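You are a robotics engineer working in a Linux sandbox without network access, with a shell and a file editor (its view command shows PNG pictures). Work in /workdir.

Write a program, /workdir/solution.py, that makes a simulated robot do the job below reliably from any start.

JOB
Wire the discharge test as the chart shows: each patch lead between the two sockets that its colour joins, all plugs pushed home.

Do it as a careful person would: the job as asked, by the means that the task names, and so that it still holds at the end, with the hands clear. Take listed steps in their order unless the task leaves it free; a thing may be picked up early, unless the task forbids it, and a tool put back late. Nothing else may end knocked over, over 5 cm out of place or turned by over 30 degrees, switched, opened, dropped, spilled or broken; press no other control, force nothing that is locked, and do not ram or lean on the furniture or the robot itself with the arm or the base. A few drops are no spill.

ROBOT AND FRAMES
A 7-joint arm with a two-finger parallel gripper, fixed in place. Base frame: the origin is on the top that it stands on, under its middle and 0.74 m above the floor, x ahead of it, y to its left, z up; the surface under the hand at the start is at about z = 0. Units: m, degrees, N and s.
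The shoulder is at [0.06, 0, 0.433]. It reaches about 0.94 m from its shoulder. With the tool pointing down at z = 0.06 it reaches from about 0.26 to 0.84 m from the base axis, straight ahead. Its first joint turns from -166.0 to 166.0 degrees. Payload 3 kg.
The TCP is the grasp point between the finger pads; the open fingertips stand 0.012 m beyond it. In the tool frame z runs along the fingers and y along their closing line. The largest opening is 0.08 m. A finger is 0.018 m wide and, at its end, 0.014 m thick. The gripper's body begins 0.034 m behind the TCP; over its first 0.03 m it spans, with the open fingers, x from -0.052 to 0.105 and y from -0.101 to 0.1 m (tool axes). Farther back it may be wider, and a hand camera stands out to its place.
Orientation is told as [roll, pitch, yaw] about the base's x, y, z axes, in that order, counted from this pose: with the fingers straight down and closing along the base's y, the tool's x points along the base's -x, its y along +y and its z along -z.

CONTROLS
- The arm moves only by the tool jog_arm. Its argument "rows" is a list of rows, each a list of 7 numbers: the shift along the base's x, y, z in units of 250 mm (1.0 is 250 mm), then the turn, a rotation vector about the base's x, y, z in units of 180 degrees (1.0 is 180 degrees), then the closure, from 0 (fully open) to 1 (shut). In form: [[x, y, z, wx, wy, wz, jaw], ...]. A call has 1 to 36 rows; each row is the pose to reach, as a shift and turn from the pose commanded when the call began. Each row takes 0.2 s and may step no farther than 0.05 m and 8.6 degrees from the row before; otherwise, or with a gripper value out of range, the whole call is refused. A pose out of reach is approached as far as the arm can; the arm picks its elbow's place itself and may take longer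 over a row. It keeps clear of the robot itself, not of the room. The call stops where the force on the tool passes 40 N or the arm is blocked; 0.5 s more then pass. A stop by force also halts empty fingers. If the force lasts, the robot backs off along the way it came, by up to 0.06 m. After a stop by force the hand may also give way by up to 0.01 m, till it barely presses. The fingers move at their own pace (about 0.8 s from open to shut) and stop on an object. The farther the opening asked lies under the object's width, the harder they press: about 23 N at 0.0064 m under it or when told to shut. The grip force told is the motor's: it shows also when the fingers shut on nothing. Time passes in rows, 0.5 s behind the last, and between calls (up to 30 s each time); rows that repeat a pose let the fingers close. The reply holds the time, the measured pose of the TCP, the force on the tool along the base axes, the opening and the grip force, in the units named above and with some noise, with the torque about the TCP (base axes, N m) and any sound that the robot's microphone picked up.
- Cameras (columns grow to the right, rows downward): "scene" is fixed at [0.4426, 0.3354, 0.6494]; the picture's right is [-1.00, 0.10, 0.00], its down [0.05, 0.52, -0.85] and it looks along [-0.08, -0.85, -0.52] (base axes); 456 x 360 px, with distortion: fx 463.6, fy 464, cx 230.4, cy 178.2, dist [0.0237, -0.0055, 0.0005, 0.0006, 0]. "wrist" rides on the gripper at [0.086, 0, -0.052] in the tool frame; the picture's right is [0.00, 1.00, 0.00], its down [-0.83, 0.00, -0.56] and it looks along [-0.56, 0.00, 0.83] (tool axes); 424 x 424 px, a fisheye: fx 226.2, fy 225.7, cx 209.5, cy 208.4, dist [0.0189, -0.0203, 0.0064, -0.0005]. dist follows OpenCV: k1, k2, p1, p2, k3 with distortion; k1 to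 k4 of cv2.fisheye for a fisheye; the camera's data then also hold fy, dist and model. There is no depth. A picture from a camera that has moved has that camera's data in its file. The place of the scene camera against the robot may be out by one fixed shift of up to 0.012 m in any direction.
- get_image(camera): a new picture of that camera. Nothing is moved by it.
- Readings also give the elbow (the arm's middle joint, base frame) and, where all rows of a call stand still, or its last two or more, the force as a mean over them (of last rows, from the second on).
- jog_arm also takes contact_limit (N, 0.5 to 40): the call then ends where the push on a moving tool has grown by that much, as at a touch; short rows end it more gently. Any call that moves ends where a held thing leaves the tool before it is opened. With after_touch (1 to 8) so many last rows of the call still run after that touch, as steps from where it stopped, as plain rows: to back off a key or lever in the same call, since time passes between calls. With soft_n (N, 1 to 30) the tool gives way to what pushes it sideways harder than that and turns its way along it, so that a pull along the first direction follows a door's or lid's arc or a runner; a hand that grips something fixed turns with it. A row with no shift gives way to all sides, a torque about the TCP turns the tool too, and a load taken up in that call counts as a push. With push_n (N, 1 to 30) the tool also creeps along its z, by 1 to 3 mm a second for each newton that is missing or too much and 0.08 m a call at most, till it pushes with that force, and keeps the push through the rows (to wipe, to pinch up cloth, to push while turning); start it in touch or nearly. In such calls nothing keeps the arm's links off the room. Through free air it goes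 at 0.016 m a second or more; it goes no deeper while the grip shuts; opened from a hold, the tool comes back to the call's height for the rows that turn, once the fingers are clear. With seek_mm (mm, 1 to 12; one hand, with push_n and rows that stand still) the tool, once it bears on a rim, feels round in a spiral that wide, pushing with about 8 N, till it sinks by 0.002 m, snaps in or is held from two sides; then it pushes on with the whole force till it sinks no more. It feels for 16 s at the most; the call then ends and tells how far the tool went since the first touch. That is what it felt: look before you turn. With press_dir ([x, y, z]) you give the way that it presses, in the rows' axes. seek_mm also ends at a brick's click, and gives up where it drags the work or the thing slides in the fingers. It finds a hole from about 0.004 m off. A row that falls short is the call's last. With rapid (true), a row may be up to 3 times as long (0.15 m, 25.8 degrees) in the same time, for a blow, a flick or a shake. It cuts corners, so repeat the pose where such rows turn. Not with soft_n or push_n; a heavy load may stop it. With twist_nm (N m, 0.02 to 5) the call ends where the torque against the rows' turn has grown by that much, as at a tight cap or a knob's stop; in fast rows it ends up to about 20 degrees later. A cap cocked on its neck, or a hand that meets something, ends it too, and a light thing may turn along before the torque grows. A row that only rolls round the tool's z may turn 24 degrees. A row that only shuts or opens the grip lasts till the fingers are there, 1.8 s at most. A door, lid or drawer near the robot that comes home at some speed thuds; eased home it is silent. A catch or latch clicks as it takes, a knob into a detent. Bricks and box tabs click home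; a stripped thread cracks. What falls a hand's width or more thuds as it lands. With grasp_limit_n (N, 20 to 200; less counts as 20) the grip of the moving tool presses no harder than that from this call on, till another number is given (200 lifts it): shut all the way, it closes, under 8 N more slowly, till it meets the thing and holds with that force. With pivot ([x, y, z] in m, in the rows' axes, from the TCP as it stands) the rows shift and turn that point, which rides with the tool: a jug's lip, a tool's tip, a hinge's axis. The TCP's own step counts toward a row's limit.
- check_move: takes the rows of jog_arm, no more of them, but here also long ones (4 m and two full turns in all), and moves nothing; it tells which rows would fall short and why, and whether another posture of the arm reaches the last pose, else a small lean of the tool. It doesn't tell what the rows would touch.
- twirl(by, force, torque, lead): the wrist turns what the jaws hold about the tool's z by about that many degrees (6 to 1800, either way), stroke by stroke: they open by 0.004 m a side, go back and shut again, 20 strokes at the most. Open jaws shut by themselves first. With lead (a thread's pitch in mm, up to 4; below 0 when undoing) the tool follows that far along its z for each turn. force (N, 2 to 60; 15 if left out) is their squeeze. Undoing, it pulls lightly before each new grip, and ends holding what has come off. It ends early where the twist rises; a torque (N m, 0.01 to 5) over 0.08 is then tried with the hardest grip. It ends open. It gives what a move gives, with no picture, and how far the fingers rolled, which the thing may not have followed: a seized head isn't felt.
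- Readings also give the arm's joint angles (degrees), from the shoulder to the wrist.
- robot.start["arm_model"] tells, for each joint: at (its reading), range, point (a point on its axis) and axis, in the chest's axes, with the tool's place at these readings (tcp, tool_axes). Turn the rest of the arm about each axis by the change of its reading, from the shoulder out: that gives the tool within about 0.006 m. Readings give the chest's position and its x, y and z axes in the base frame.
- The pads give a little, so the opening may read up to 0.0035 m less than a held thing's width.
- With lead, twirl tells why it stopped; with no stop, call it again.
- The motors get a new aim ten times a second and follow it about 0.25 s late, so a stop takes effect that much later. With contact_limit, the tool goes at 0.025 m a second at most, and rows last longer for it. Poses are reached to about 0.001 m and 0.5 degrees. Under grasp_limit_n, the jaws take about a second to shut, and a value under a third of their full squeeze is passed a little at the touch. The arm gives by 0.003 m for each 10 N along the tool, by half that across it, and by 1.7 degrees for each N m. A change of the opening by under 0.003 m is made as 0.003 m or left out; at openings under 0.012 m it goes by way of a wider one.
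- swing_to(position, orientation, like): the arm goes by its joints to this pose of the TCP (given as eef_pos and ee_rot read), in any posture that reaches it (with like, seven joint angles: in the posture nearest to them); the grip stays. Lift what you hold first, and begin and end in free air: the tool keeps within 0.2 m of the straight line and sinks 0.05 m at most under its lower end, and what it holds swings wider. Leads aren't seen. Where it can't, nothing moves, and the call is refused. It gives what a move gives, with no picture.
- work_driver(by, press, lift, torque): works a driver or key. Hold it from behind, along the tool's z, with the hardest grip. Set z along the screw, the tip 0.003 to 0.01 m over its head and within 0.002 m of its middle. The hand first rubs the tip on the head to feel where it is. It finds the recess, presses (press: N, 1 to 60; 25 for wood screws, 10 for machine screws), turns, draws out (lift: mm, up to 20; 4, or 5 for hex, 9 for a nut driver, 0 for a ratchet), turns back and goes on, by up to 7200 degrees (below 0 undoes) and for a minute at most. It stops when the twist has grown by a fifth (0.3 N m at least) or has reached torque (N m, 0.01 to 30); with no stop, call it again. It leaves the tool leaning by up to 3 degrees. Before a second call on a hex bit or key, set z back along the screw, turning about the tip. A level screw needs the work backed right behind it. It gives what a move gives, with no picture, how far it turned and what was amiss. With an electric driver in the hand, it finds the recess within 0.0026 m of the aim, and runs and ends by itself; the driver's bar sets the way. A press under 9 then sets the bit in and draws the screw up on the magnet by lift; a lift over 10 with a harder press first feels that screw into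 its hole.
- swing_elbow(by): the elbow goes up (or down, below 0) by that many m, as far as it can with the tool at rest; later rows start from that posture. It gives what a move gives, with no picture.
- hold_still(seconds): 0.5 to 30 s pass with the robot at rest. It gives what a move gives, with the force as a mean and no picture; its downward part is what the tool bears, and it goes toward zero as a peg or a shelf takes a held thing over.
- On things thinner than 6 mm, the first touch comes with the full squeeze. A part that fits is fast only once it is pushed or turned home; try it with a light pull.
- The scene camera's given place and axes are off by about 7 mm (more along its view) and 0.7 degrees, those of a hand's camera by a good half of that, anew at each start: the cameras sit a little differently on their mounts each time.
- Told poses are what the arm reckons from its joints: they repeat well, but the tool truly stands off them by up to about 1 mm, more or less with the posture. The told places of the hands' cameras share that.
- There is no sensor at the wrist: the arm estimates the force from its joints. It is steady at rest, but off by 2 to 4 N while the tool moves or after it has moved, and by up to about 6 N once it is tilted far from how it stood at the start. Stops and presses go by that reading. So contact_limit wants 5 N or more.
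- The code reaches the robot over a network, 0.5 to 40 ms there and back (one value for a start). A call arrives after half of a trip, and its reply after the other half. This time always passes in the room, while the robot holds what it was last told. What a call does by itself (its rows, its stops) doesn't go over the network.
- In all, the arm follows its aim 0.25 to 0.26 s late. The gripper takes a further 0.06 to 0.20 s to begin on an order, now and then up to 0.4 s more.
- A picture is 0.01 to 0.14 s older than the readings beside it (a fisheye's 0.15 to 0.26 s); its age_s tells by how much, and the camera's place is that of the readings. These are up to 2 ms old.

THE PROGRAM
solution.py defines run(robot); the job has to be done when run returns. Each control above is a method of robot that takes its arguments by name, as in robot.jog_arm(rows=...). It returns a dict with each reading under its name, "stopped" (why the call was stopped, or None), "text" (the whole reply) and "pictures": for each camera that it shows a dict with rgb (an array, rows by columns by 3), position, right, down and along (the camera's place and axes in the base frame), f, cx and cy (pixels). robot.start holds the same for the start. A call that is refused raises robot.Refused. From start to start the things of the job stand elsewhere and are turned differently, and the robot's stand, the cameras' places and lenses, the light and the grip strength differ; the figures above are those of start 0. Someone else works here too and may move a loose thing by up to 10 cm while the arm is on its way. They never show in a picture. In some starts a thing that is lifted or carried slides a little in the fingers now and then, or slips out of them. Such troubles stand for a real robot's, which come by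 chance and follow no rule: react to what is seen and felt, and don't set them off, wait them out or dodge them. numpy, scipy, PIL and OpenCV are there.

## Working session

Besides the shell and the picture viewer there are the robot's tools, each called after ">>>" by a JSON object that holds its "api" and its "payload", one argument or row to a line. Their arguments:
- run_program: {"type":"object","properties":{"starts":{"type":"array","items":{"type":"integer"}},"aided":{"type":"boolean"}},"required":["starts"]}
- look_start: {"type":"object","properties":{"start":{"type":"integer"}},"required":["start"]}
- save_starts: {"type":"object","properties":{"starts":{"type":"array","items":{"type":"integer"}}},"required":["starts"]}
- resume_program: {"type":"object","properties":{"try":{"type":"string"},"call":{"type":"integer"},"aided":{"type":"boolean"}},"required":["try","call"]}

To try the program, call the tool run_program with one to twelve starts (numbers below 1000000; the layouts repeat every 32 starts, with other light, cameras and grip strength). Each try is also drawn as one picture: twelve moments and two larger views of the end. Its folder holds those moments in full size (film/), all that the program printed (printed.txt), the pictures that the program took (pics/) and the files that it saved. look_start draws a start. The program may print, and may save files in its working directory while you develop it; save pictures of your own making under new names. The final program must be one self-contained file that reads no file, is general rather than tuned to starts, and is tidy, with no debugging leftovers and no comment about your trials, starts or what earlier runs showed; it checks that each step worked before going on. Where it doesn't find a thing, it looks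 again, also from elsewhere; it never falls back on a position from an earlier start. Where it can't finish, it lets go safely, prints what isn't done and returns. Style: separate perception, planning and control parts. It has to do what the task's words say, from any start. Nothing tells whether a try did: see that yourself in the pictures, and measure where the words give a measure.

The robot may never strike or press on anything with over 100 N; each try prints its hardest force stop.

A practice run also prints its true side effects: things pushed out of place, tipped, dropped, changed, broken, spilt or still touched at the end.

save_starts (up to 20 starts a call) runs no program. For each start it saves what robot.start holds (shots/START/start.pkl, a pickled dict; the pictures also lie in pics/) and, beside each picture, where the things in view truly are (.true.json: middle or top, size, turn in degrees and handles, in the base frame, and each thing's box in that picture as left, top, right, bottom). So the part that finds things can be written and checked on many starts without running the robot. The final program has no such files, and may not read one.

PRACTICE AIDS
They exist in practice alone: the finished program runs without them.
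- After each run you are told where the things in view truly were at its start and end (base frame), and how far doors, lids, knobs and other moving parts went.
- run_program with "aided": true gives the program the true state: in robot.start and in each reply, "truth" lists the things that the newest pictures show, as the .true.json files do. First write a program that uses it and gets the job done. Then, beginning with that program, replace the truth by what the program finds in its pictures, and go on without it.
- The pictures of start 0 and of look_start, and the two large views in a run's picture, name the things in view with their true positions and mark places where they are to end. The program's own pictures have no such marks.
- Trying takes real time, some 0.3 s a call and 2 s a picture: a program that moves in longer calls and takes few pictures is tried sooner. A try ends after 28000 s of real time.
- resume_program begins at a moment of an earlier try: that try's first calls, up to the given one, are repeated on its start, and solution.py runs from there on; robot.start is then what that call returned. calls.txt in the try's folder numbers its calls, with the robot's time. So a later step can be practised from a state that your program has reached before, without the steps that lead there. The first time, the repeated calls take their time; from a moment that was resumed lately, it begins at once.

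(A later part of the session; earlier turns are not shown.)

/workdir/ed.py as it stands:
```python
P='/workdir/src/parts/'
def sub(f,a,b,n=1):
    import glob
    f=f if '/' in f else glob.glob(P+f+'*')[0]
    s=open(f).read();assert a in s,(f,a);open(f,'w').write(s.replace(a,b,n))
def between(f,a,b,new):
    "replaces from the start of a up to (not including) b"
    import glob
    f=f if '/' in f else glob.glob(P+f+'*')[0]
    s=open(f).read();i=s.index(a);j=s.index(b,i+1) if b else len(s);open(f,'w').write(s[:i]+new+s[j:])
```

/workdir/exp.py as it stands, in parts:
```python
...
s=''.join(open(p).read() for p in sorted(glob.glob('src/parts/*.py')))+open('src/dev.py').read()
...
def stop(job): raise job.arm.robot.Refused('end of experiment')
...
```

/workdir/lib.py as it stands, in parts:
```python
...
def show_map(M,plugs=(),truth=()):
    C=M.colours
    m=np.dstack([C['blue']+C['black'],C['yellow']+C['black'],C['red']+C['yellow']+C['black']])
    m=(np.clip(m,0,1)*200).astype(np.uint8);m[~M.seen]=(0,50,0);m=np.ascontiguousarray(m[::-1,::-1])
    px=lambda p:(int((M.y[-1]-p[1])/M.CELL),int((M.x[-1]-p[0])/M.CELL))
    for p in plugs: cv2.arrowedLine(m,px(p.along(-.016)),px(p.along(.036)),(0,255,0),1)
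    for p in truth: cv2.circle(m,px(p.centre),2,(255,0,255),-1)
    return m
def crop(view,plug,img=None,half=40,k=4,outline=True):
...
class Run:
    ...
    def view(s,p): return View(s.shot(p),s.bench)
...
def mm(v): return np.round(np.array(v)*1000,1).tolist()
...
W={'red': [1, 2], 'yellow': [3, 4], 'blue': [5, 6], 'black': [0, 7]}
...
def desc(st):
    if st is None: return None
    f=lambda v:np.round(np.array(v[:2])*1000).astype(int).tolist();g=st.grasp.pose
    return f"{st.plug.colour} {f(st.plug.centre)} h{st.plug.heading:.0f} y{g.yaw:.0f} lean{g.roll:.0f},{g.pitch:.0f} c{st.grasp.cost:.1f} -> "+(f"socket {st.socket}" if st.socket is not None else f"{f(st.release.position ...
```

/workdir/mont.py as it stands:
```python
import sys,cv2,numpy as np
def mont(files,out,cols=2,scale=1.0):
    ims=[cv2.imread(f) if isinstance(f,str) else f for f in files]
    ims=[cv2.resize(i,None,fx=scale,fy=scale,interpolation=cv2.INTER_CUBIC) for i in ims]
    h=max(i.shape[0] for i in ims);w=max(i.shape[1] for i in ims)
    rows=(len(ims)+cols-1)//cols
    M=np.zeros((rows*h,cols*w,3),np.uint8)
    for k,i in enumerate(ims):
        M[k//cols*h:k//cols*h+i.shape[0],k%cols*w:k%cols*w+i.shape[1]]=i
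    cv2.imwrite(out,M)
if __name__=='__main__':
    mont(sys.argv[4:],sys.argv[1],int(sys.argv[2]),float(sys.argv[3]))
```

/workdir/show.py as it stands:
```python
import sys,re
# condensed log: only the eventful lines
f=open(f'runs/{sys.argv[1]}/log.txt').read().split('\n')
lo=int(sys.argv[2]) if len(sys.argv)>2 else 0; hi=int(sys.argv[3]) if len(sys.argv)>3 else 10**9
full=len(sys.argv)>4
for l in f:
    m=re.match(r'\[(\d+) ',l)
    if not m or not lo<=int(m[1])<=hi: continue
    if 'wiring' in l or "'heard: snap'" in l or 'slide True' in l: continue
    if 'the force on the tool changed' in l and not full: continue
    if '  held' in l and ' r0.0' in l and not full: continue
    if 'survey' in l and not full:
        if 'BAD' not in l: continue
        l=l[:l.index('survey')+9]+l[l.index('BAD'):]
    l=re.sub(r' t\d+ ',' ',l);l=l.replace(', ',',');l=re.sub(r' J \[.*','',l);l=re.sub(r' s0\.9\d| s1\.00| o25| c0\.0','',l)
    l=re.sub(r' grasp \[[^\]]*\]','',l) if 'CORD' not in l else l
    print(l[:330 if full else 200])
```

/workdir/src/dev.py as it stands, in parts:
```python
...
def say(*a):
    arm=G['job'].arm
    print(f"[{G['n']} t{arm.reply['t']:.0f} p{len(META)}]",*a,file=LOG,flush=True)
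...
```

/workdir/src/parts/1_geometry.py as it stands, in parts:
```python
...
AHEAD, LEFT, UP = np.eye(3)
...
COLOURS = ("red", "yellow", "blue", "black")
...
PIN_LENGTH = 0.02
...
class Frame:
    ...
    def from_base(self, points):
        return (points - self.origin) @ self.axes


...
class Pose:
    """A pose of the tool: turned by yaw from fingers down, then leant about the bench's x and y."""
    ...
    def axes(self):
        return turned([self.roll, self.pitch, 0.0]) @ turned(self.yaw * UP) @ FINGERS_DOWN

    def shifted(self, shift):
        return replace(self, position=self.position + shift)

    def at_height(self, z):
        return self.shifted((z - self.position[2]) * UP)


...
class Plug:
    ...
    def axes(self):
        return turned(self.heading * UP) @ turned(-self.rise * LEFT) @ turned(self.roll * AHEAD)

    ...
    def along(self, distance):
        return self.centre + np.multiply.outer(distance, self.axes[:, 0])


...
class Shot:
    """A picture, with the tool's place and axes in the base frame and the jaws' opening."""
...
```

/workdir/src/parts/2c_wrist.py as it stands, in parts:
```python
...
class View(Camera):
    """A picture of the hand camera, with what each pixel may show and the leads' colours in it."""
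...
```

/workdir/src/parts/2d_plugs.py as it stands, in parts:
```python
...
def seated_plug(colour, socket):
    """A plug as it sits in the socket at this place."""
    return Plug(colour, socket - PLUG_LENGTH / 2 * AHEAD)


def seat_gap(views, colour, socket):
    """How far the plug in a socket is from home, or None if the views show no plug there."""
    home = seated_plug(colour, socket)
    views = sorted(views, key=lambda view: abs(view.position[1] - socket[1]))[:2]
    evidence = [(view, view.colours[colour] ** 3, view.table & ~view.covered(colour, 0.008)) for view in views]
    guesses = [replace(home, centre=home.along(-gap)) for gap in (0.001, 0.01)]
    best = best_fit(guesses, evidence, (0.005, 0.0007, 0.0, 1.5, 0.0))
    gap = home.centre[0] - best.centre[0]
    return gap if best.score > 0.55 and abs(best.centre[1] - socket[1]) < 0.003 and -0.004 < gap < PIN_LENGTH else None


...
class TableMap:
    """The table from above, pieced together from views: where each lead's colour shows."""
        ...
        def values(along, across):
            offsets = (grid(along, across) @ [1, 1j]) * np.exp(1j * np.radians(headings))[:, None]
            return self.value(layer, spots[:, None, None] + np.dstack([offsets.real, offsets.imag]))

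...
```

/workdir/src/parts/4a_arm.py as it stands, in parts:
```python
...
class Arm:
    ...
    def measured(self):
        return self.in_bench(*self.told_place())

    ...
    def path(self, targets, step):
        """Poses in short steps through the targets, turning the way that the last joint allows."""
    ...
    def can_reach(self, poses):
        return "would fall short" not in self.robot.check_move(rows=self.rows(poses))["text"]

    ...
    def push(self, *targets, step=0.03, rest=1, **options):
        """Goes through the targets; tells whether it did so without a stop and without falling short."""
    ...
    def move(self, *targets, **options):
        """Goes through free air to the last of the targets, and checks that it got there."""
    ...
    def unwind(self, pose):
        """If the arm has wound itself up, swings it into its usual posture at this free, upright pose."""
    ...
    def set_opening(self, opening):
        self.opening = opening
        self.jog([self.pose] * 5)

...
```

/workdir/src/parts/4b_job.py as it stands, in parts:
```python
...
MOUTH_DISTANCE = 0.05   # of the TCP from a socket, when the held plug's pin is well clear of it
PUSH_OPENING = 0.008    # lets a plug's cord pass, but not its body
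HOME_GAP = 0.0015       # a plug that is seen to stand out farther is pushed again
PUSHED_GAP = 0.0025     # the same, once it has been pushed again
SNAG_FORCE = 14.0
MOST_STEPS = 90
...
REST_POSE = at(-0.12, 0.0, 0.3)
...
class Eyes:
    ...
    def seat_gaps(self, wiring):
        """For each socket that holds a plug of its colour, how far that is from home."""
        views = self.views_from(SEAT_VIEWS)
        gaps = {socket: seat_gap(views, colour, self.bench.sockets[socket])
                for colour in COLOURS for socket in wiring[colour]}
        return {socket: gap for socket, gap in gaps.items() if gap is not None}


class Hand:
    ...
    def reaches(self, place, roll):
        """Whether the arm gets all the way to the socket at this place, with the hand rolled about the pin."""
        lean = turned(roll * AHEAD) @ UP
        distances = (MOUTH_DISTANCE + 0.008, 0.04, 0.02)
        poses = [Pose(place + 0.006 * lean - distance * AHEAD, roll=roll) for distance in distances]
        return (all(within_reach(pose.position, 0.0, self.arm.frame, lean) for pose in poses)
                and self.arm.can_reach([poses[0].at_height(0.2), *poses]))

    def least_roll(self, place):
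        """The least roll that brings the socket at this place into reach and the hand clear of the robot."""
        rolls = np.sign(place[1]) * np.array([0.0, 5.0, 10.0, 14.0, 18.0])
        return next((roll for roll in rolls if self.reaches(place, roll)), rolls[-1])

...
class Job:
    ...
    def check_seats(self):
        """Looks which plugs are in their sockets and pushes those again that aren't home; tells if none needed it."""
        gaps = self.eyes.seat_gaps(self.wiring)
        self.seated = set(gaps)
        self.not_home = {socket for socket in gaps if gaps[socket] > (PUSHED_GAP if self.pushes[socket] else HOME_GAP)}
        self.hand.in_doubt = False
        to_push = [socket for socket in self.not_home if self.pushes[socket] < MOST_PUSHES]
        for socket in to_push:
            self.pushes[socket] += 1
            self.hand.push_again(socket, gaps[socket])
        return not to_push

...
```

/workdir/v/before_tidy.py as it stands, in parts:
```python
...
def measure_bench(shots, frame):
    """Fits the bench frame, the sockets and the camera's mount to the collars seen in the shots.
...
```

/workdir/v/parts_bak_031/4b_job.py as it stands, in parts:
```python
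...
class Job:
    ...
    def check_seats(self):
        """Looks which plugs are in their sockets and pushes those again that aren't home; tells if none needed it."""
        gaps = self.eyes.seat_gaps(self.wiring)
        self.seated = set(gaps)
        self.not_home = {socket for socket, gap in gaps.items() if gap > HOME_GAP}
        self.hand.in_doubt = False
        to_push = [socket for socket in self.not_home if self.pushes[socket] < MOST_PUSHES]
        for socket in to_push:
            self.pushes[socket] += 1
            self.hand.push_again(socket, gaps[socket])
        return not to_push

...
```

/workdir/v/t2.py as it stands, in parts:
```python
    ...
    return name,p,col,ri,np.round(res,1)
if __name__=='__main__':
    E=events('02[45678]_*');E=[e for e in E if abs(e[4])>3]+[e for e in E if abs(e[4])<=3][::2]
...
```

```bash
cd /workdir && cat exp.py; cat > t_un.py <<'E'
exec(open('lib.py').read())
def load(run):
    "shots of an unaided try, rebuilt from the saved pictures"
    out=[]
    for f in sorted(glob.glob(f'runs/{run}/pics/*_wrist.png'),key=lambda f:int(os.path.basename(f).split('_')[0])):
        d=json.load(open(f[:-3]+'json'));d['rgb']=cv2.imread(f)[...,::-1].copy()
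        C=np.array([d['right'],d['down'],d['along']]).T;M=np.array([[0,1,0],[-.83,0,-.56],[-.56,0,.83]]).T
        A=C@M.T;u,_,v=np.linalg.svd(A);A=u@v
        out.append((os.path.basename(f),Shot(d,np.array(d['position'])-A@[.086,0,-.052],A,.08)))
    return out
if __name__=='__main__':
    S=load('035_start20');b0=Run('036_start20').bench
    print([n for n,_ in S[:14]])
    b=measure_bench([s for _,s in S[2:11]],b0.frame);print(b.frame.origin,b.frame.heading,b.mount)
    for k in (16,12,8,4):
        ss=S[len(S)-k:len(S)-k+4];V=[View(s,b) for _,s in ss]
        print([n for n,_ in ss],[mm(b.frame.from_base(s.tcp)[1]) for _,s in ss],{s:(lambda g:g and round(g*1000,1))(seat_gap(V,c,b.sockets[s])) for c in COLOURS for s in W[c]})
    home=seated_plug('black',b.sockets[7]);V=sorted(V,key=lambda v:abs(v.position[1]-b.sockets[7,1]))[:2]
    ims=[]
    for v in V:
        ims+=[crop(v,replace(home,centre=home.along(-.0056)),half=45,k=3),crop(v,home,(v.colours['black']**3*v.table).astype(np.float32),half=45,k=3)]
    cv2.imwrite('v/a.png',np.hstack(ims))
E
python3 t_un.py
```

```text
"""exp.py RUN seated_list experiment_file : builds a solution.py that resumes with RUN's bench"""
import sys,glob,pickle,re,numpy as np
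name,seated,f=sys.argv[1:4]
b,_,_=pickle.load(open(f'runs/{name}/meta.pkl','rb'))
rolls=re.search(r'rolls (\[.*\])',open(f'runs/{name}/log.txt').read())[1]
s=''.join(open(p).read() for p in sorted(glob.glob('src/parts/*.py')))+open('src/dev.py').read()
s+=f'''
def _prep(job):
    b=Bench(Frame({float(b[0][0])},{float(b[0][1])},{float(b[1])}),np.array({b[2].tolist()}),np.array({b[3].tolist()}))
    job.eyes.bench=b;job.arm.frame=b.frame;job.wiring={{'red':[1,2],'yellow':[3,4],'blue':[5,6],'black':[0,7]}}
    job.hand.rolls={rolls};job.seated=set({seated})
    experiment(job)
Job.prepare=_prep
def experiment(job): pass
def stop(job): raise job.arm.robot.Refused('end of experiment')
def look(job,closely=False):
    loose,table=job.eyes.survey(job.wiring,job.seated,closely)
    return Planner(job.eyes.bench,job.wiring,job.seated,loose,table,Experience())
'''+(open(f).read() if f!='-' else '')
open('solution.py','w').write(s);compile(s,'s','exec')
['000_wrist.png', '004_wrist.png', '007_wrist.png', '009_wrist.png', '012_wrist.png', '014_wrist.png', '016_wrist.png', '019_wrist.png', '021_wrist.png', '023_wrist.png', '026_wrist.png', '029_wrist.png', '031_wrist.png', '047_wrist.png']
[0.3931744  0.31485282 0.        ] 315.02339271473454 [ 0.00307335 -0.00052121  0.00755588  0.35001969 -0.50572291 -0.08299522]
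['670_wrist.png', '672_wrist.png', '675_wrist.png', '682_wrist.png'] [-168.9, 1.1, -97.9, -136.8] {1: np.float64(-2.8), 2: np.float64(-1.9), 3: np.float64(-1.6), 4: np.float64(-1.2), 5: np.float64(-2.8), 6: np.float64(-1.7), 0: np.float64(-2.5), 7: None}
['702_wrist.png', '704_wrist.png', '706_wrist.png', '708_wrist.png'] [-167.8, -63.4, 61.4, 171.3] {1: np.float64(-2.3), 2: np.float64(-2.2), 3: np.float64(-2.4), 4: np.float64(-2.2), 5: np.float64(-2.4), 6: np.float64(-2.7), 0: np.float64(-2.2), 7: np.float64(2.8)}
['715_wrist.png', '717_wrist.png', '719_wrist.png', '721_wrist.png'] [-168.1, -63.1, 61.5, 171.3] {1: np.float64(-2.5), 2: np.float64(-2.6), 3: np.float64(-2.1), 4: np.float64(-1.6), 5: np.float64(-3.3), 6: np.float64(-2.8), 0: np.float64(-2.2), 7: np.float64(3.1)}
['729_wrist.png', '731_wrist.png', '733_wrist.png', '735_wrist.png'] [-168.8, -63.9, 60.9, 170.8] {1: np.float64(-2.2), 2: np.float64(-2.2), 3: np.float64(-2.2), 4: np.float64(-2.3), 5: np.float64(-2.4), 6: np.float64(-2.5), 0: np.float64(-2.2), 7: np.float64(2.4)}
```

View /workdir/v/a.png

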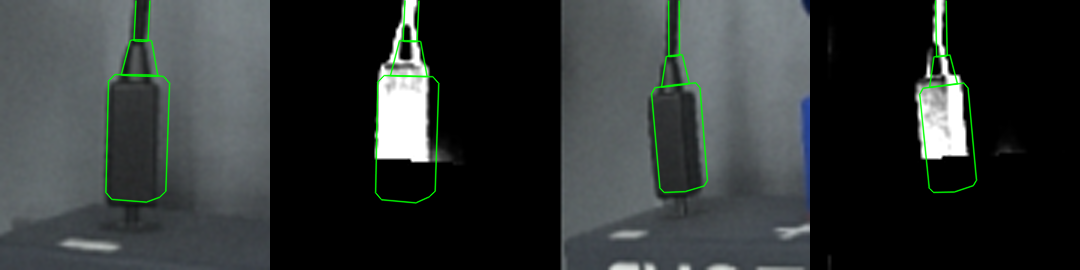

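```bash
cd /workdir && python3 - <<'E'
import glob,re,numpy as np
rel=[]
for f in glob.glob('runs/0[23]*/log.txt'):
    L=open(f).read()
    g=re.findall(r'gaps (\{.*\})',L)
    if g and 'All leads' in L:
        v=np.array(list(eval(g[-1]).values()));rel.append((np.median(v),(v-np.median(v)).min(),(v-np.median(v)).max()))
rel=np.array(rel);print(len(rel),rel.min(0),rel.max(0),np.sort(rel[:,2])[-6:])
E
sed -i "s/raise job.arm.robot.Refused('end of experiment')/raise RuntimeError('end of experiment')/" exp.py
cat > e_roll.py <<'E'
def experiment(job):
    arm=job.arm;S=job.eyes.bench.sockets[7]
    arm.unwind(REST_POSE);arm.move(REST_POSE)
    for pitch in (0,-10,10):
      for roll in (-14,-18,-22,-26,-30):
        out=[]
        for d in (.075,.066,.058,.05,.042,.03,.018):
            p=Pose(S-d*AHEAD,roll=roll,pitch=pitch);p=p.shifted(-.008*p.axes[:,2])
            out.append('.' if arm.can_reach([p.at_height(.2),p.at_height(.1),p]) else 'X')
        say('pitch',pitch,'roll',roll,''.join(out))
    S=job.eyes.bench.sockets[3]
    arm.set_opening(.012)
    for roll,pitch in ((0,0),(-18,0),(-22,0),(-26,0),(-30,0),(-26,-8)):
        p=Pose(S+[-.04,-.03,0],roll=roll,pitch=pitch);p=p.shifted(-.0095*p.axes[:,2])
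        arm.move(p.at_height(.1),p)
        arm.push(p.shifted(.04*AHEAD),step=.001,contact_limit=6.0)
        say('touch',roll,pitch,np.round(arm.measured.position*1000,1),np.round(arm.force),arm.reply['moment'])
        arm.move(p,p.at_height(.1))
    stop(job)
E
python3 exp.py 036_start20 '[]' e_roll.py
```

```text
53 [-1.5  -1.7   0.15] [ 1.05 -0.15  1.65] [1.25 1.3  1.35 1.35 1.4  1.65]
```

>>> {"api": "resume_program", "payload": {
  "try": "036_start20",
  "call": 39,
  "aided": true
}}

```text
start 20: the program ran to its end; ended at 102 s after 132 calls; force stops 0; side effects: none; picture: runs/037_start20/film.png
truly, at the start (base frame, m): red patch lead middle [0.196, 0.315, 0.003]; red banana plug middle [0.284, 0.262, 0.007], turned -139.0 degrees; red banana plug middle [0.236, 0.22, 0.007], turned -139.0 degrees; yellow patch lead middle [0.44, 0.594, 0.003]; yellow banana plug middle [0.494, 0.506, 0.007], turned -167.0 degrees; yellow banana plug middle [0.431, 0.491, 0.007], turned -167.0 degrees; blue patch lead middle [0.316, 0.458, 0.003]; blue banana plug middle [0.389, 0.386, 0.007], turned -152.0 degrees; blue banana plug middle [0.333, 0.357, 0.007], turned -152.0 degrees; black patch lead middle [0.214, 0.526, 0.002]; black banana plug middle [0.149, 0.235, 0.007], turned -134.0 degrees; black banana plug middle [0.503, 0.602, 0.007], turned -134.0 degrees; wiring chart middle [0.502, 0.111, 0.133], turned -132.0 degrees
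truly, at the end (base frame, m): red patch lead middle [0.196, 0.315, 0.003]; red banana plug middle [0.284, 0.262, 0.007], turned -139.0 degrees; red banana plug middle [0.236, 0.22, 0.007], turned -139.0 degrees; yellow patch lead middle [0.44, 0.594, 0.003]; yellow banana plug middle [0.494, 0.506, 0.007], turned -167.0 degrees; yellow banana plug middle [0.431, 0.491, 0.007], turned -167.0 degrees; blue patch lead middle [0.316, 0.458, 0.003]; blue banana plug middle [0.389, 0.386, 0.007], turned -152.0 degrees; blue banana plug middle [0.333, 0.357, 0.007], turned -152.0 degrees; black patch lead middle [0.214, 0.526, 0.002]; black banana plug middle [0.149, 0.235, 0.007], turned -134.0 degrees; black banana plug middle [0.503, 0.602, 0.007], turned -134.0 degrees; wiring chart middle [0.502, 0.111, 0.133], turned -132.0 degrees
Not done: the red, yellow, blue, black lead(s). steps 0 setbacks 0 t 102 cpu 0
```

```bash
cd /workdir && grep -e pitch -e touch -e PRINT runs/037_start20/log.txt | cut -c1-160
```

```text
[8 t36 p0] pitch 0 roll -14 XXXXX..
[15 t36 p0] pitch 0 roll -18 XXX....
[22 t36 p0] pitch 0 roll -22 X......
[29 t36 p0] pitch 0 roll -26 X......
[36 t36 p0] pitch 0 roll -30 X......
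[43 t36 p0] pitch -10 roll -14 XXXXXX.
[50 t36 p0] pitch -10 roll -18 XXXXX..
[57 t36 p0] pitch -10 roll -22 XXX....
[64 t36 p0] pitch -10 roll -26 XX.....
[71 t36 p0] pitch -10 roll -30 X......
[78 t36 p0] pitch 10 roll -14 XXX....
[85 t36 p0] pitch 10 roll -18 X......
[92 t36 p0] pitch 10 roll -22 X......
[99 t36 p0] pitch 10 roll -26 X......
[106 t36 p0] pitch 10 roll -30 X......
[110 t51 p0] touch 0 0 [-9.6  2.4 45.3] [-3.  0. -1.] [-0.21, -0.13, 0.14]
[114 t61 p0] touch -18 0 [-16.9   5.5  44.8] [-5. -0.  1.] [-0.33, -0.36, 0.31]
[118 t70 p0] touch -22 0 [-17.3   6.2  44.4] [-4. -1.  0.] [-0.04, -0.19, 0.49]
[122 t79 p0] touch -26 0 [-17.3   6.8  43.9] [-4. -2. -0.] [-0.01, -0.38, 0.57]
[126 t88 p0] touch -30 0 [-17.2   7.9  44.1] [-5. -1.  1.] [-0.15, -0.4, 0.48]
[130 t98 p0] touch -26 -8 [-14.4   6.9  44.3] [-4. -2.  0.] [-0.06, -0.42, 0.5]
[131 t99 p0] PRINT Stopped: RuntimeError('end of experiment')
[132 t102 p0] PRINT Not done: the red, yellow, blue, black lead(s).
```

```bash
cd /workdir && python3 - <<'E'
exec(open('/workdir/ed.py').read())
sub('4b','[0.0, 5.0, 10.0, 14.0, 18.0]','[0.0, 5.0, 10.0, 14.0, 18.0, 22.0, 26.0]')
sub('4b','''        distances = (MOUTH_DISTANCE + 0.008, 0.04, 0.02)
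        poses = [Pose(place + 0.006 * lean - distance * AHEAD, roll=roll) for distance in distances]
''','''        poses = [Pose(place + 0.006 * lean - distance * AHEAD, roll=roll) for distance in (0.064, 0.042, 0.02)]
''')
sub('4b','''HOME_GAP = 0.0015       # a plug that is seen to stand out farther is pushed again
PUSHED_GAP = 0.0025     # the same, once it has been pushed again
''','''HOME_GAP = 0.002        # a plug that hasn't snapped in stands out at least twice as far
''')
sub('4b','''{socket for socket in gaps if gaps[socket] > (PUSHED_GAP if self.pushes[socket] else HOME_GAP)}''','''{socket for socket, gap in gaps.items() if gap > HOME_GAP}''')
sub('4b','''        """For each socket that holds a plug of its colour, how far that is from home."""
''','''        """For each socket that holds a plug of its colour, how far that is from home.

        What most plugs have in common, within the camera's error, isn't counted as a gap."""
''')
sub('4b','''        return {socket: gap for socket, gap in gaps.items() if gap is not None}
''','''        gaps = {socket: gap for socket, gap in gaps.items() if gap is not None}
        in_common = min(np.median([0.0, *gaps.values()]), 0.001)
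        return {socket: gap - in_common for socket, gap in gaps.items()}
''')
sub('2d','-0.004 < gap < PIN_LENGTH','-0.007 < gap < PIN_LENGTH')
E
python3 - <<'E'
exec(open('/workdir/t_un.py').read().split("if __name__")[0])
S=load('035_start24');b=Run('036_start24').bench
calls=open('runs/035_start24/calls.txt').read().split('\n')
print(len(S));print(' '.join(f"{n[:4].strip('_')}:{np.round(b.frame.from_base(s.tcp)*100).astype(int).tolist()}".replace(' ','') for n,s in S[13:] if b.frame.from_base(s.tcp)[2]<.12))
E
```

```text
267
053:[-14,8,8] 077:[-16,15,8] 101:[-13,-13,8] 124:[-10,-9,8] 146:[-23,-9,8] 168:[-16,-13,8] 190:[-6,-18,8] 198:[-13,-18,5] 226:[-21,-6,8] 247:[-19,-9,8] 280:[-4,32,8] 314:[-8,25,8] 321:[-13,22,5] 378:[-14,-1,8] 410:[-10,3,8] 443:[-8,-6,8] 450:[-14,-16,5] 489:[-10,-1,8] 496:[-14,-9,5] 533:[-26,13,8] 553:[-16,-8,8] 573:[-22,3,8] 580:[-14,-3,5] 604:[-10,8,8] 611:[-14,3,5] 635:[-25,-1,8] 655:[-27,-9,8] 675:[-25,1,8] 684:[-25,1,8] 710:[-25,-1,8] 734:[-25,-1,8] 754:[-22,0,8] 765:[-23,-1,8] 789:[-28,2,8] 811:[-28,2,8] 831:[-25,1,8] 843:[-25,1,8] 870:[-20,-7,8] 889:[-28,0,8] 909:[-22,-1,8] 940:[-24,8,8] 954:[-9,-2,8] 976:[-14,4,8] 996:[-22,10,8] 1016:[-28,9,8] 1024:[-13,9,5] 1049:[-11,16,8] 1057:[-13,16,5]
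```

View /workdir/runs/035_start24/film.png

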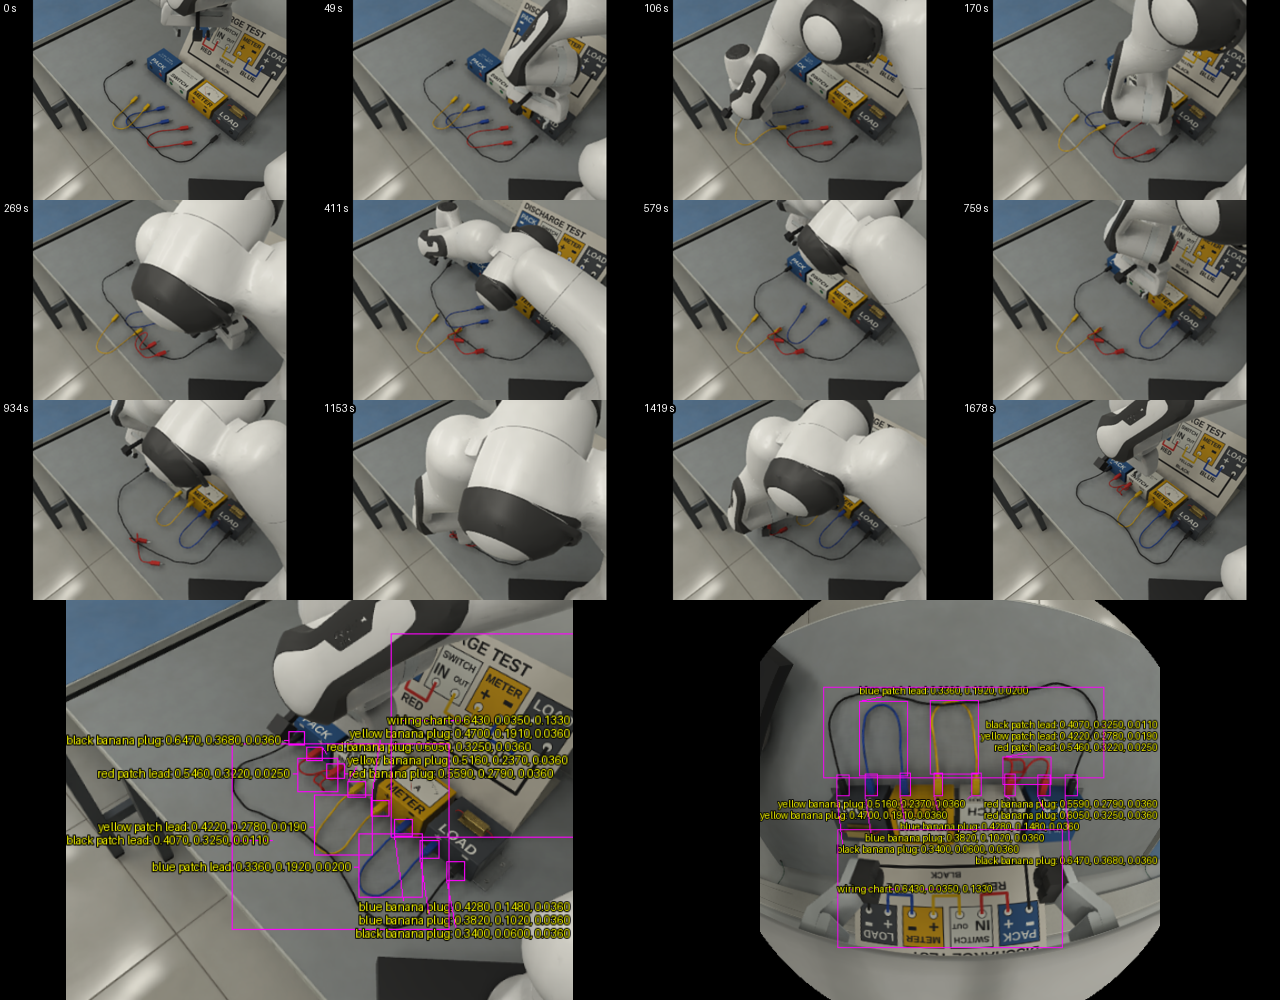

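```bash
cd /workdir && for s in 21 24 23 18; do echo == $s; python3 show.py 036_start$s | grep -v -e 'press ' -e '  held' -e ' truth ' -e rolls -e SWING -e 'All leads' -e survey -e gaps | cut -c1-130; done; cat pics.py
```

```text
== 21
[42 p16] STEP bla[-107,262,5]h5 y5 -> socket 0 cost 1.0
[92 p21] STEP yel[-183,-5,7]h-10 y-10 -> socket 4 cost 2.3
[122 p26] STEP yel[-155,48,8]h55r2 y55 c0.2 -> socket 3 cost 1.2
[152 p31] STEP red[-75,-188,7]h9 y9 -> [-132,-188] y0 cost 4.0
[171 p35] STEP red[-89,-125,7]h-1 y-1 -> [-217,-31] y0 cost 2.9
[190 p39] STEP red[-158,-159,6]h-16 y-16 -> [-267,-94] y0 cost 1.5
[209 p43] STEP blu[-80,146,8]h18 y18 -> [-132,156] y0 cost 11.4
[228 p47] STEP blu[-126,157,7]h20 y20 -> [-162,156] y0 cost 11.3
[247 p51] STEP blu[-99,96,8]h8 y8 -> [-217,31] y0 cost 10.1
[266 p55] STEP blu[-153,156,8]h20 y20 -> [-162,94] y0 cost 9.0
[285 p59] STEP blu[-211,30,7]h-22 y-22 -> [-162,-94] y0 cost 8.1
[304 p63] STEP blu[-153,79,8]h42 y42 c0.2 -> [-217,31] y0 cost 6.5
[323 p67] STEP blu[-167,-83,7]h-11 y-11 -> [-192,-156] y0 cost 5.3
[342 p71] STEP blu[-205,23,8]h51 y51 c0.2 -> [-132,-94] y0 cost 3.8
[361 p75] STEP blu[-187,-154,7]h-14r-4 y-14 -> socket 6 cost 2.0
[392 p80] STEP blu[-110,-85,7]h45 y45 c0.2 -> socket 5 cost 1.2
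[422 p85] STEP red[-219,-35,6]h-3 y-3 -> [-192,62] y0 cost 5.9
[441 p89] STEP red[-259,-99,9]h-58 y-78 o32 c0.7 -> [-217,0] y0 cost 5.1
[464 p93] STEP red[-191,86,7]h47 y47 c0.2 -> [-162,156] y0 cost 3.5
[483 p97] STEP red[-218,141,12]h-102r-3 s0.87 y78 c0.2 -> [-190,94] y180 cost 4.6
[503 p101] STEP red[-152,127,8]h67 y67 -> socket 1 cost 2.6
[533 p106] STEP red[-225,128,11]h-112 y68 c0.2 -> [-265,125] y180 cost 3.5
[553 p110] STEP red[-246,137,7]h-49r4 y-49 c0.2 -> socket 2 cost 1.2
[611 p119] STEP red[-63,74,11]h-13r5 y-13 o19 c1.0 -> socket 2 cost 2.0
[659 p124] STEP bla[-65,-248,5]h4 grasp [-237,-213] y117 o16 c1.6 -> [-289,-20] y117 CORD cost 3.9
[665 p125]   table [-237.8 -212.8   12.4] [-1. -2.  1.]
[681 p128] STEP bla[-171,-159,4]h-30 y-10 o32 c0.9 -> socket 7 cost 1.9
== 24
[42 p16] STEP red[-98,-83,8]h-33 y-33 -> [-192,-62] y0 cost 4.3
[61 p20] STEP red[-131,-134,8]h-38 y-38 -> [-242,-125] y0 cost 3.4
[80 p24] STEP red[-171,-90,8]h18 y18 c0.2 -> [-242,-31] y0 cost 2.1
[99 p28] STEP bla[-47,-189,7]h-3 y-3 c0.4 -> socket 7 cost 1.4
[132 p33] STEP bla[-38,321,7]h-1 y-1 LEAN7,0 -> [-80,250] y0 cost 3.5
[151 p37] STEP bla[-76,252,5]h-26 y-26 -> socket 0 cost 1.0
[201 p42] STEP blu[-133,-13,8]h-28 y-28 -> [-82,-94] y0 cost 4.3
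[220 p46] STEP blu[-94,32,8]h30 y30 -> [-82,-31] y0 cost 3.3
[239 p50] STEP blu[-78,-92,8]h-6 y-6 -> socket 6 cost 2.3
[269 p55] STEP blu[-78,-40,8]h37 y37 -> socket 5 cost 1.0
[299 p60] STEP yel[-153,148,5]h13 y13 -> [-107,125] y0 cost 3.7
[318 p64] STEP yel[-138,85,8]h7 y7 -> socket 4 cost 2.4
[348 p69] STEP yel[-103,112,7]h53 y53 -> socket 3 cost 1.0
[379 p74] STEP red[-227,-151,8]h-39r-2 y-29 o28 c0.6 -> [-217,-94] y0 cost 8.2
[398 p78] STEP red[-261,-66,8]h-52 y-42 o28 c0.3 -> [-192,62] y0 cost 6.1
[417 p82] STEP red[-188,-41,12]h-56r-9 y-56 LEAN5,3 o19 c0.6 -> [-217,0] y0 cost 5.4
[436 p86] STEP red[-254,39,11]h-44r12 y-44 LEAN-6,-6 c0.2 -> [-162,156] y0 cost 3.6
[455 p90] STEP red[-183,42,11]h-67 y-57 o28 c0.3 -> socket 2 cost 2.5
[485 p95] STEP red[-133,121,9]h40r-2 s0.83 y30 o28 c0.3 -> socket 1 cost 1.3
== 23
[57 p22] STEP red[-101,-98,7]h5 y5 c0.2 -> [-162,-62] y0 cost 4.2
[88 p32] STEP red[-108,-169,7]h-11 y-11 -> [-242,-125] y0 cost 2.9
[119 p42] STEP red[-174,-66,8]h-8r-2 y-8 -> [-267,-31] y0 cost 1.4
[150 p52] STEP bla[-53,194,6]h9 y9 c0.3 -> socket 0 cost 1.3
[195 p63] STEP blu[-65,-56,7]h24 y24 -> socket 6 cost 3.4
[237 p74] STEP blu[-92,-11,8]h49 y49 c0.2 -> socket 5 cost 1.2
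[279 p85] STEP yel[-184,13,7]h-16 y-6 o28 c0.1 -> socket 4 cost 2.6
[321 p96] STEP yel[-153,81,7]h66 y66 c0.2 -> socket 3 cost 1.2
[364 p107] STEP red[-267,-32,7]h2 y2 -> [-242,31] y0 cost 6.7
[395 p117] STEP red[-237,-126,6]h-35 y-25 o28 c0.1 -> [-217,-31] y0 cost 5.5
[426 p127] STEP red[-238,28,7]h17r2 y17 -> [-217,156] y0 cost 4.7
[457 p137] STEP red[-213,-19,7]h-42r2 y-32 o28 c0.1 -> [-82,94] y0 cost 3.2
[488 p147] STEP red[-205,161,6]h69 y69 c0.2 -> socket 1 cost 2.2
[530 p158] STEP red[-73,98,8]h-14 y-14 -> socket 2 cost 1.0
[573 p169] STEP bla[25,-310,6]h11 s0.85 grasp [-141,-288] y-57 o16 c1.6 -> [-266,-71] y-57 CORD cost 3.7
[580 p170]   table [-141.8 -287.9   12.6] [ 0. -0.  2.]
[598 p173] STEP bla[-155,-189,6]h-8 y-8 o19 c0.4 -> socket 7 cost 1.4
== 18
[44 p16] STEP red[-164,1,7]h-30 y-30 c0.2 -> [-242,31] y0 cost 3.0
[63 p20] STEP red[-193,-44,8]h-1 y-1 -> [-242,-31] y0 cost 1.3
[82 p24] STEP yel[-111,112,8]h15 y15 -> [-192,94] y0 cost 4.2
[101 p28] STEP yel[-135,172,7]h-0 y-0 -> [-242,156] y0 cost 2.8
[120 p32] STEP yel[-191,91,8]h3 y3 -> [-242,94] y0 cost 1.4
[139 p36] STEP bla[-90,315,6]h-5 s0.89 y-5 LEAN7,0 -> [-80,250] y0 cost 3.5
[158 p40] STEP bla[-77,251,5]h-13 y-13 -> socket 0 cost 1.0
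[207 p45] STEP red[-237,34,7]h8 y8 -> [-162,125] y0 cost 5.2
[226 p49] STEP red[-229,-24,7]h-54r3 y-44 o28 c0.1 -> [-132,62] y0 cost 3.7
[245 p53] STEP red[-160,125,7]h8 y8 -> socket 1 cost 2.1
[275 p58] STEP red[-115,54,8]h-37 y-37 c0.2 -> socket 2 cost 1.2
[305 p63] STEP blu[-46,23,8]h-11 y-1 o28 c0.6 -> [-107,31] y0 cost 3.6
[324 p67] STEP blu[-67,-36,7]h-5 y-5 -> [-82,-156] y0 cost 1.9
[343 p71] STEP blu[-91,21,8]h47 y47 -> [-82,-94] y0 cost 0.5
[362 p75] STEP yel[-139,125,9]h36 grasp [-171,102] y32 o16 c0.3 -> [-248,81] y32 CORD cost 7.8
[367 p76]   table [-172.2  102.1   12.3] [-1.  1.  2.]
[380 p79] STEP yel[-163,115,7]h32 y22 o28 c1.8 -> [-217,31] y0 cost 7.1
[401 p83] STEP yel[-219,178,6]h40 s0.89 y40 c0.2 -> [-217,94] y0 cost 4.3
[420 p87] STEP yel[-210,33,7]h-6 y-6 -> [-132,-31] y0 cost 3.1
[439 p91] STEP yel[-205,91,7]h50 y50 c0.2 -> socket 3 cost 2.2
[469 p96] STEP yel[-116,-43,8]h-48 y-48 -> socket 4 cost 1.0
[499 p101] STEP blu[-82,-93,7]h-1 y-1 -> socket 5 cost 2.0
[530 p106] STEP bla[-149,-191,5]h-9 grasp [-252,-174] y-11 o16 c0.9 -> [-213,-29] y-11 CORD cost 3.6
[535 p107]   table [-251.9 -173.9   12.5] [-2. -0.  1.]
[549 p110] STEP blu[-75,-157,7]h-24 y-24 -> socket 6 cost 1.0
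[580 p115] STEP bla[-187,-84,5]h26 y26 -> socket 7 cost 1.0
import sys
exec(open('lib.py').read())
R=Run(sys.argv[1]);ims=[]
for p in sys.argv[4:]:
    im=cv2.imread(R.files[int(p)-1]);cv2.putText(im,p,(5,20),0,.6,(0,255,0),2);ims.append(im)
mont(ims,'v/a.png',int(sys.argv[2]),float(sys.argv[3]))
```

```bash
cd /workdir && cat > maps.py <<'E'
exec(open('lib.py').read())
R=Run(sys.argv[1]);ims=[]
for p in map(int,sys.argv[3:]):
    n,k,seated,failed=[x for x in R.surveys if x[0]==p][0]
    M=TableMap([R.view(i) for i in range(p-k+1,p+1)]);m=show_map(M)[45:,60:-60].copy();cv2.putText(m,str(p),(5,250),0,.6,(0,255,0),2);ims.append(m)
mont(ims,'v/a.png',int(sys.argv[2]),.9)
E
python3 maps.py 036_start21 3 31 43 85 89 93 97 101 106 110; cp v/a.png v/b.png; python3 maps.py 036_start24 3 16 20 24 28 33 42 74 78 82
```

```text
(no output)
```

View /workdir/v/b.png

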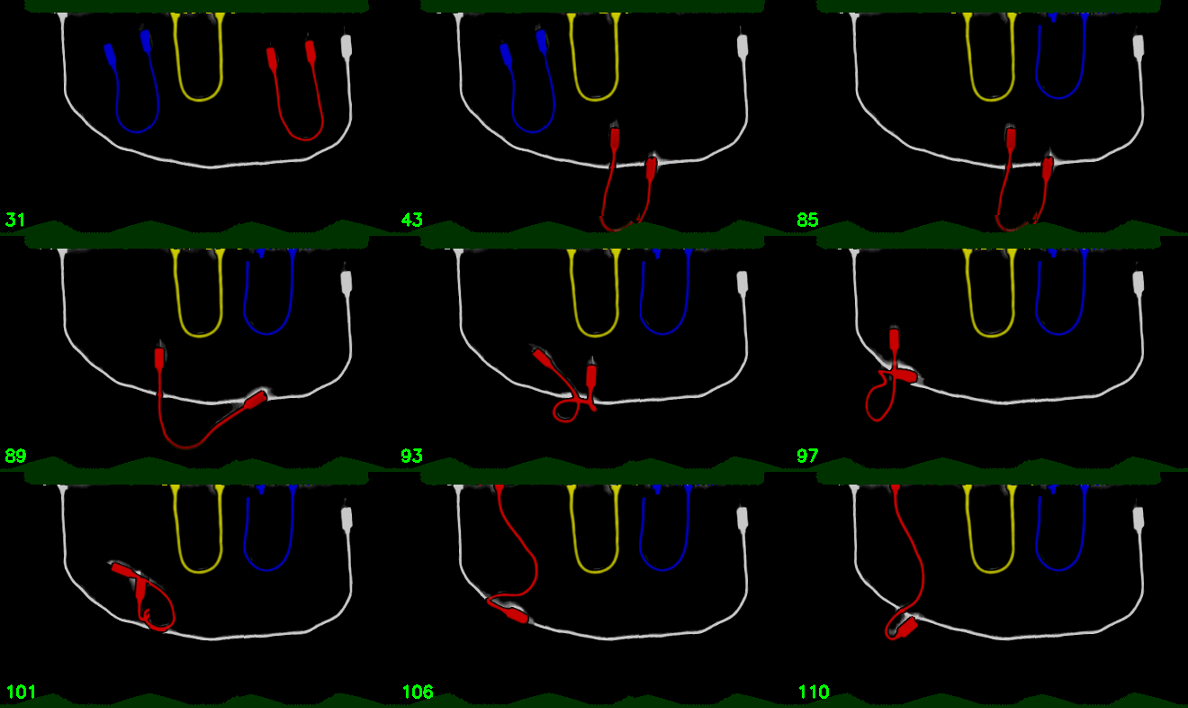

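View /workdir/v/a.png

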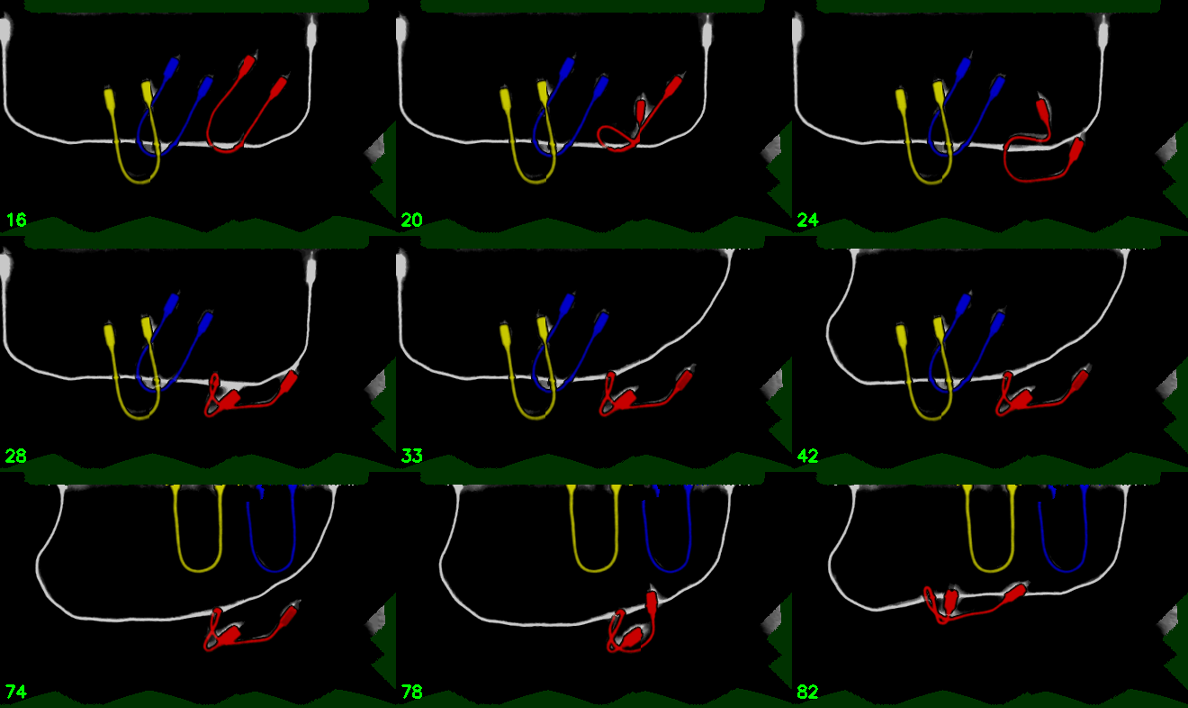

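```bash
cd /workdir && cat build.sh && ls src/parts && wc -l src/parts/* && ./build.sh && wc -l solution.py
```

```text
#!/bin/bash
cd /workdir
if [ "$1" = final ]; then cat src/parts/*.py > solution.py; else cat src/parts/*.py src/dev.py > solution.py; fi
python3 -m py_compile solution.py && wc -l solution.py
1_geometry.py
2a_view.py
2b_sockets.py
2c_wrist.py
2d_plugs.py
3a_plan.py
4a_arm.py
4b_job.py
  185 src/parts/1_geometry.py
  115 src/parts/2a_view.py
   76 src/parts/2b_sockets.py
  116 src/parts/2c_wrist.py
  232 src/parts/2d_plugs.py
  516 src/parts/3a_plan.py
  131 src/parts/4a_arm.py
  455 src/parts/4b_job.py
 1826 total
1925 solution.py
1925 solution.py
```

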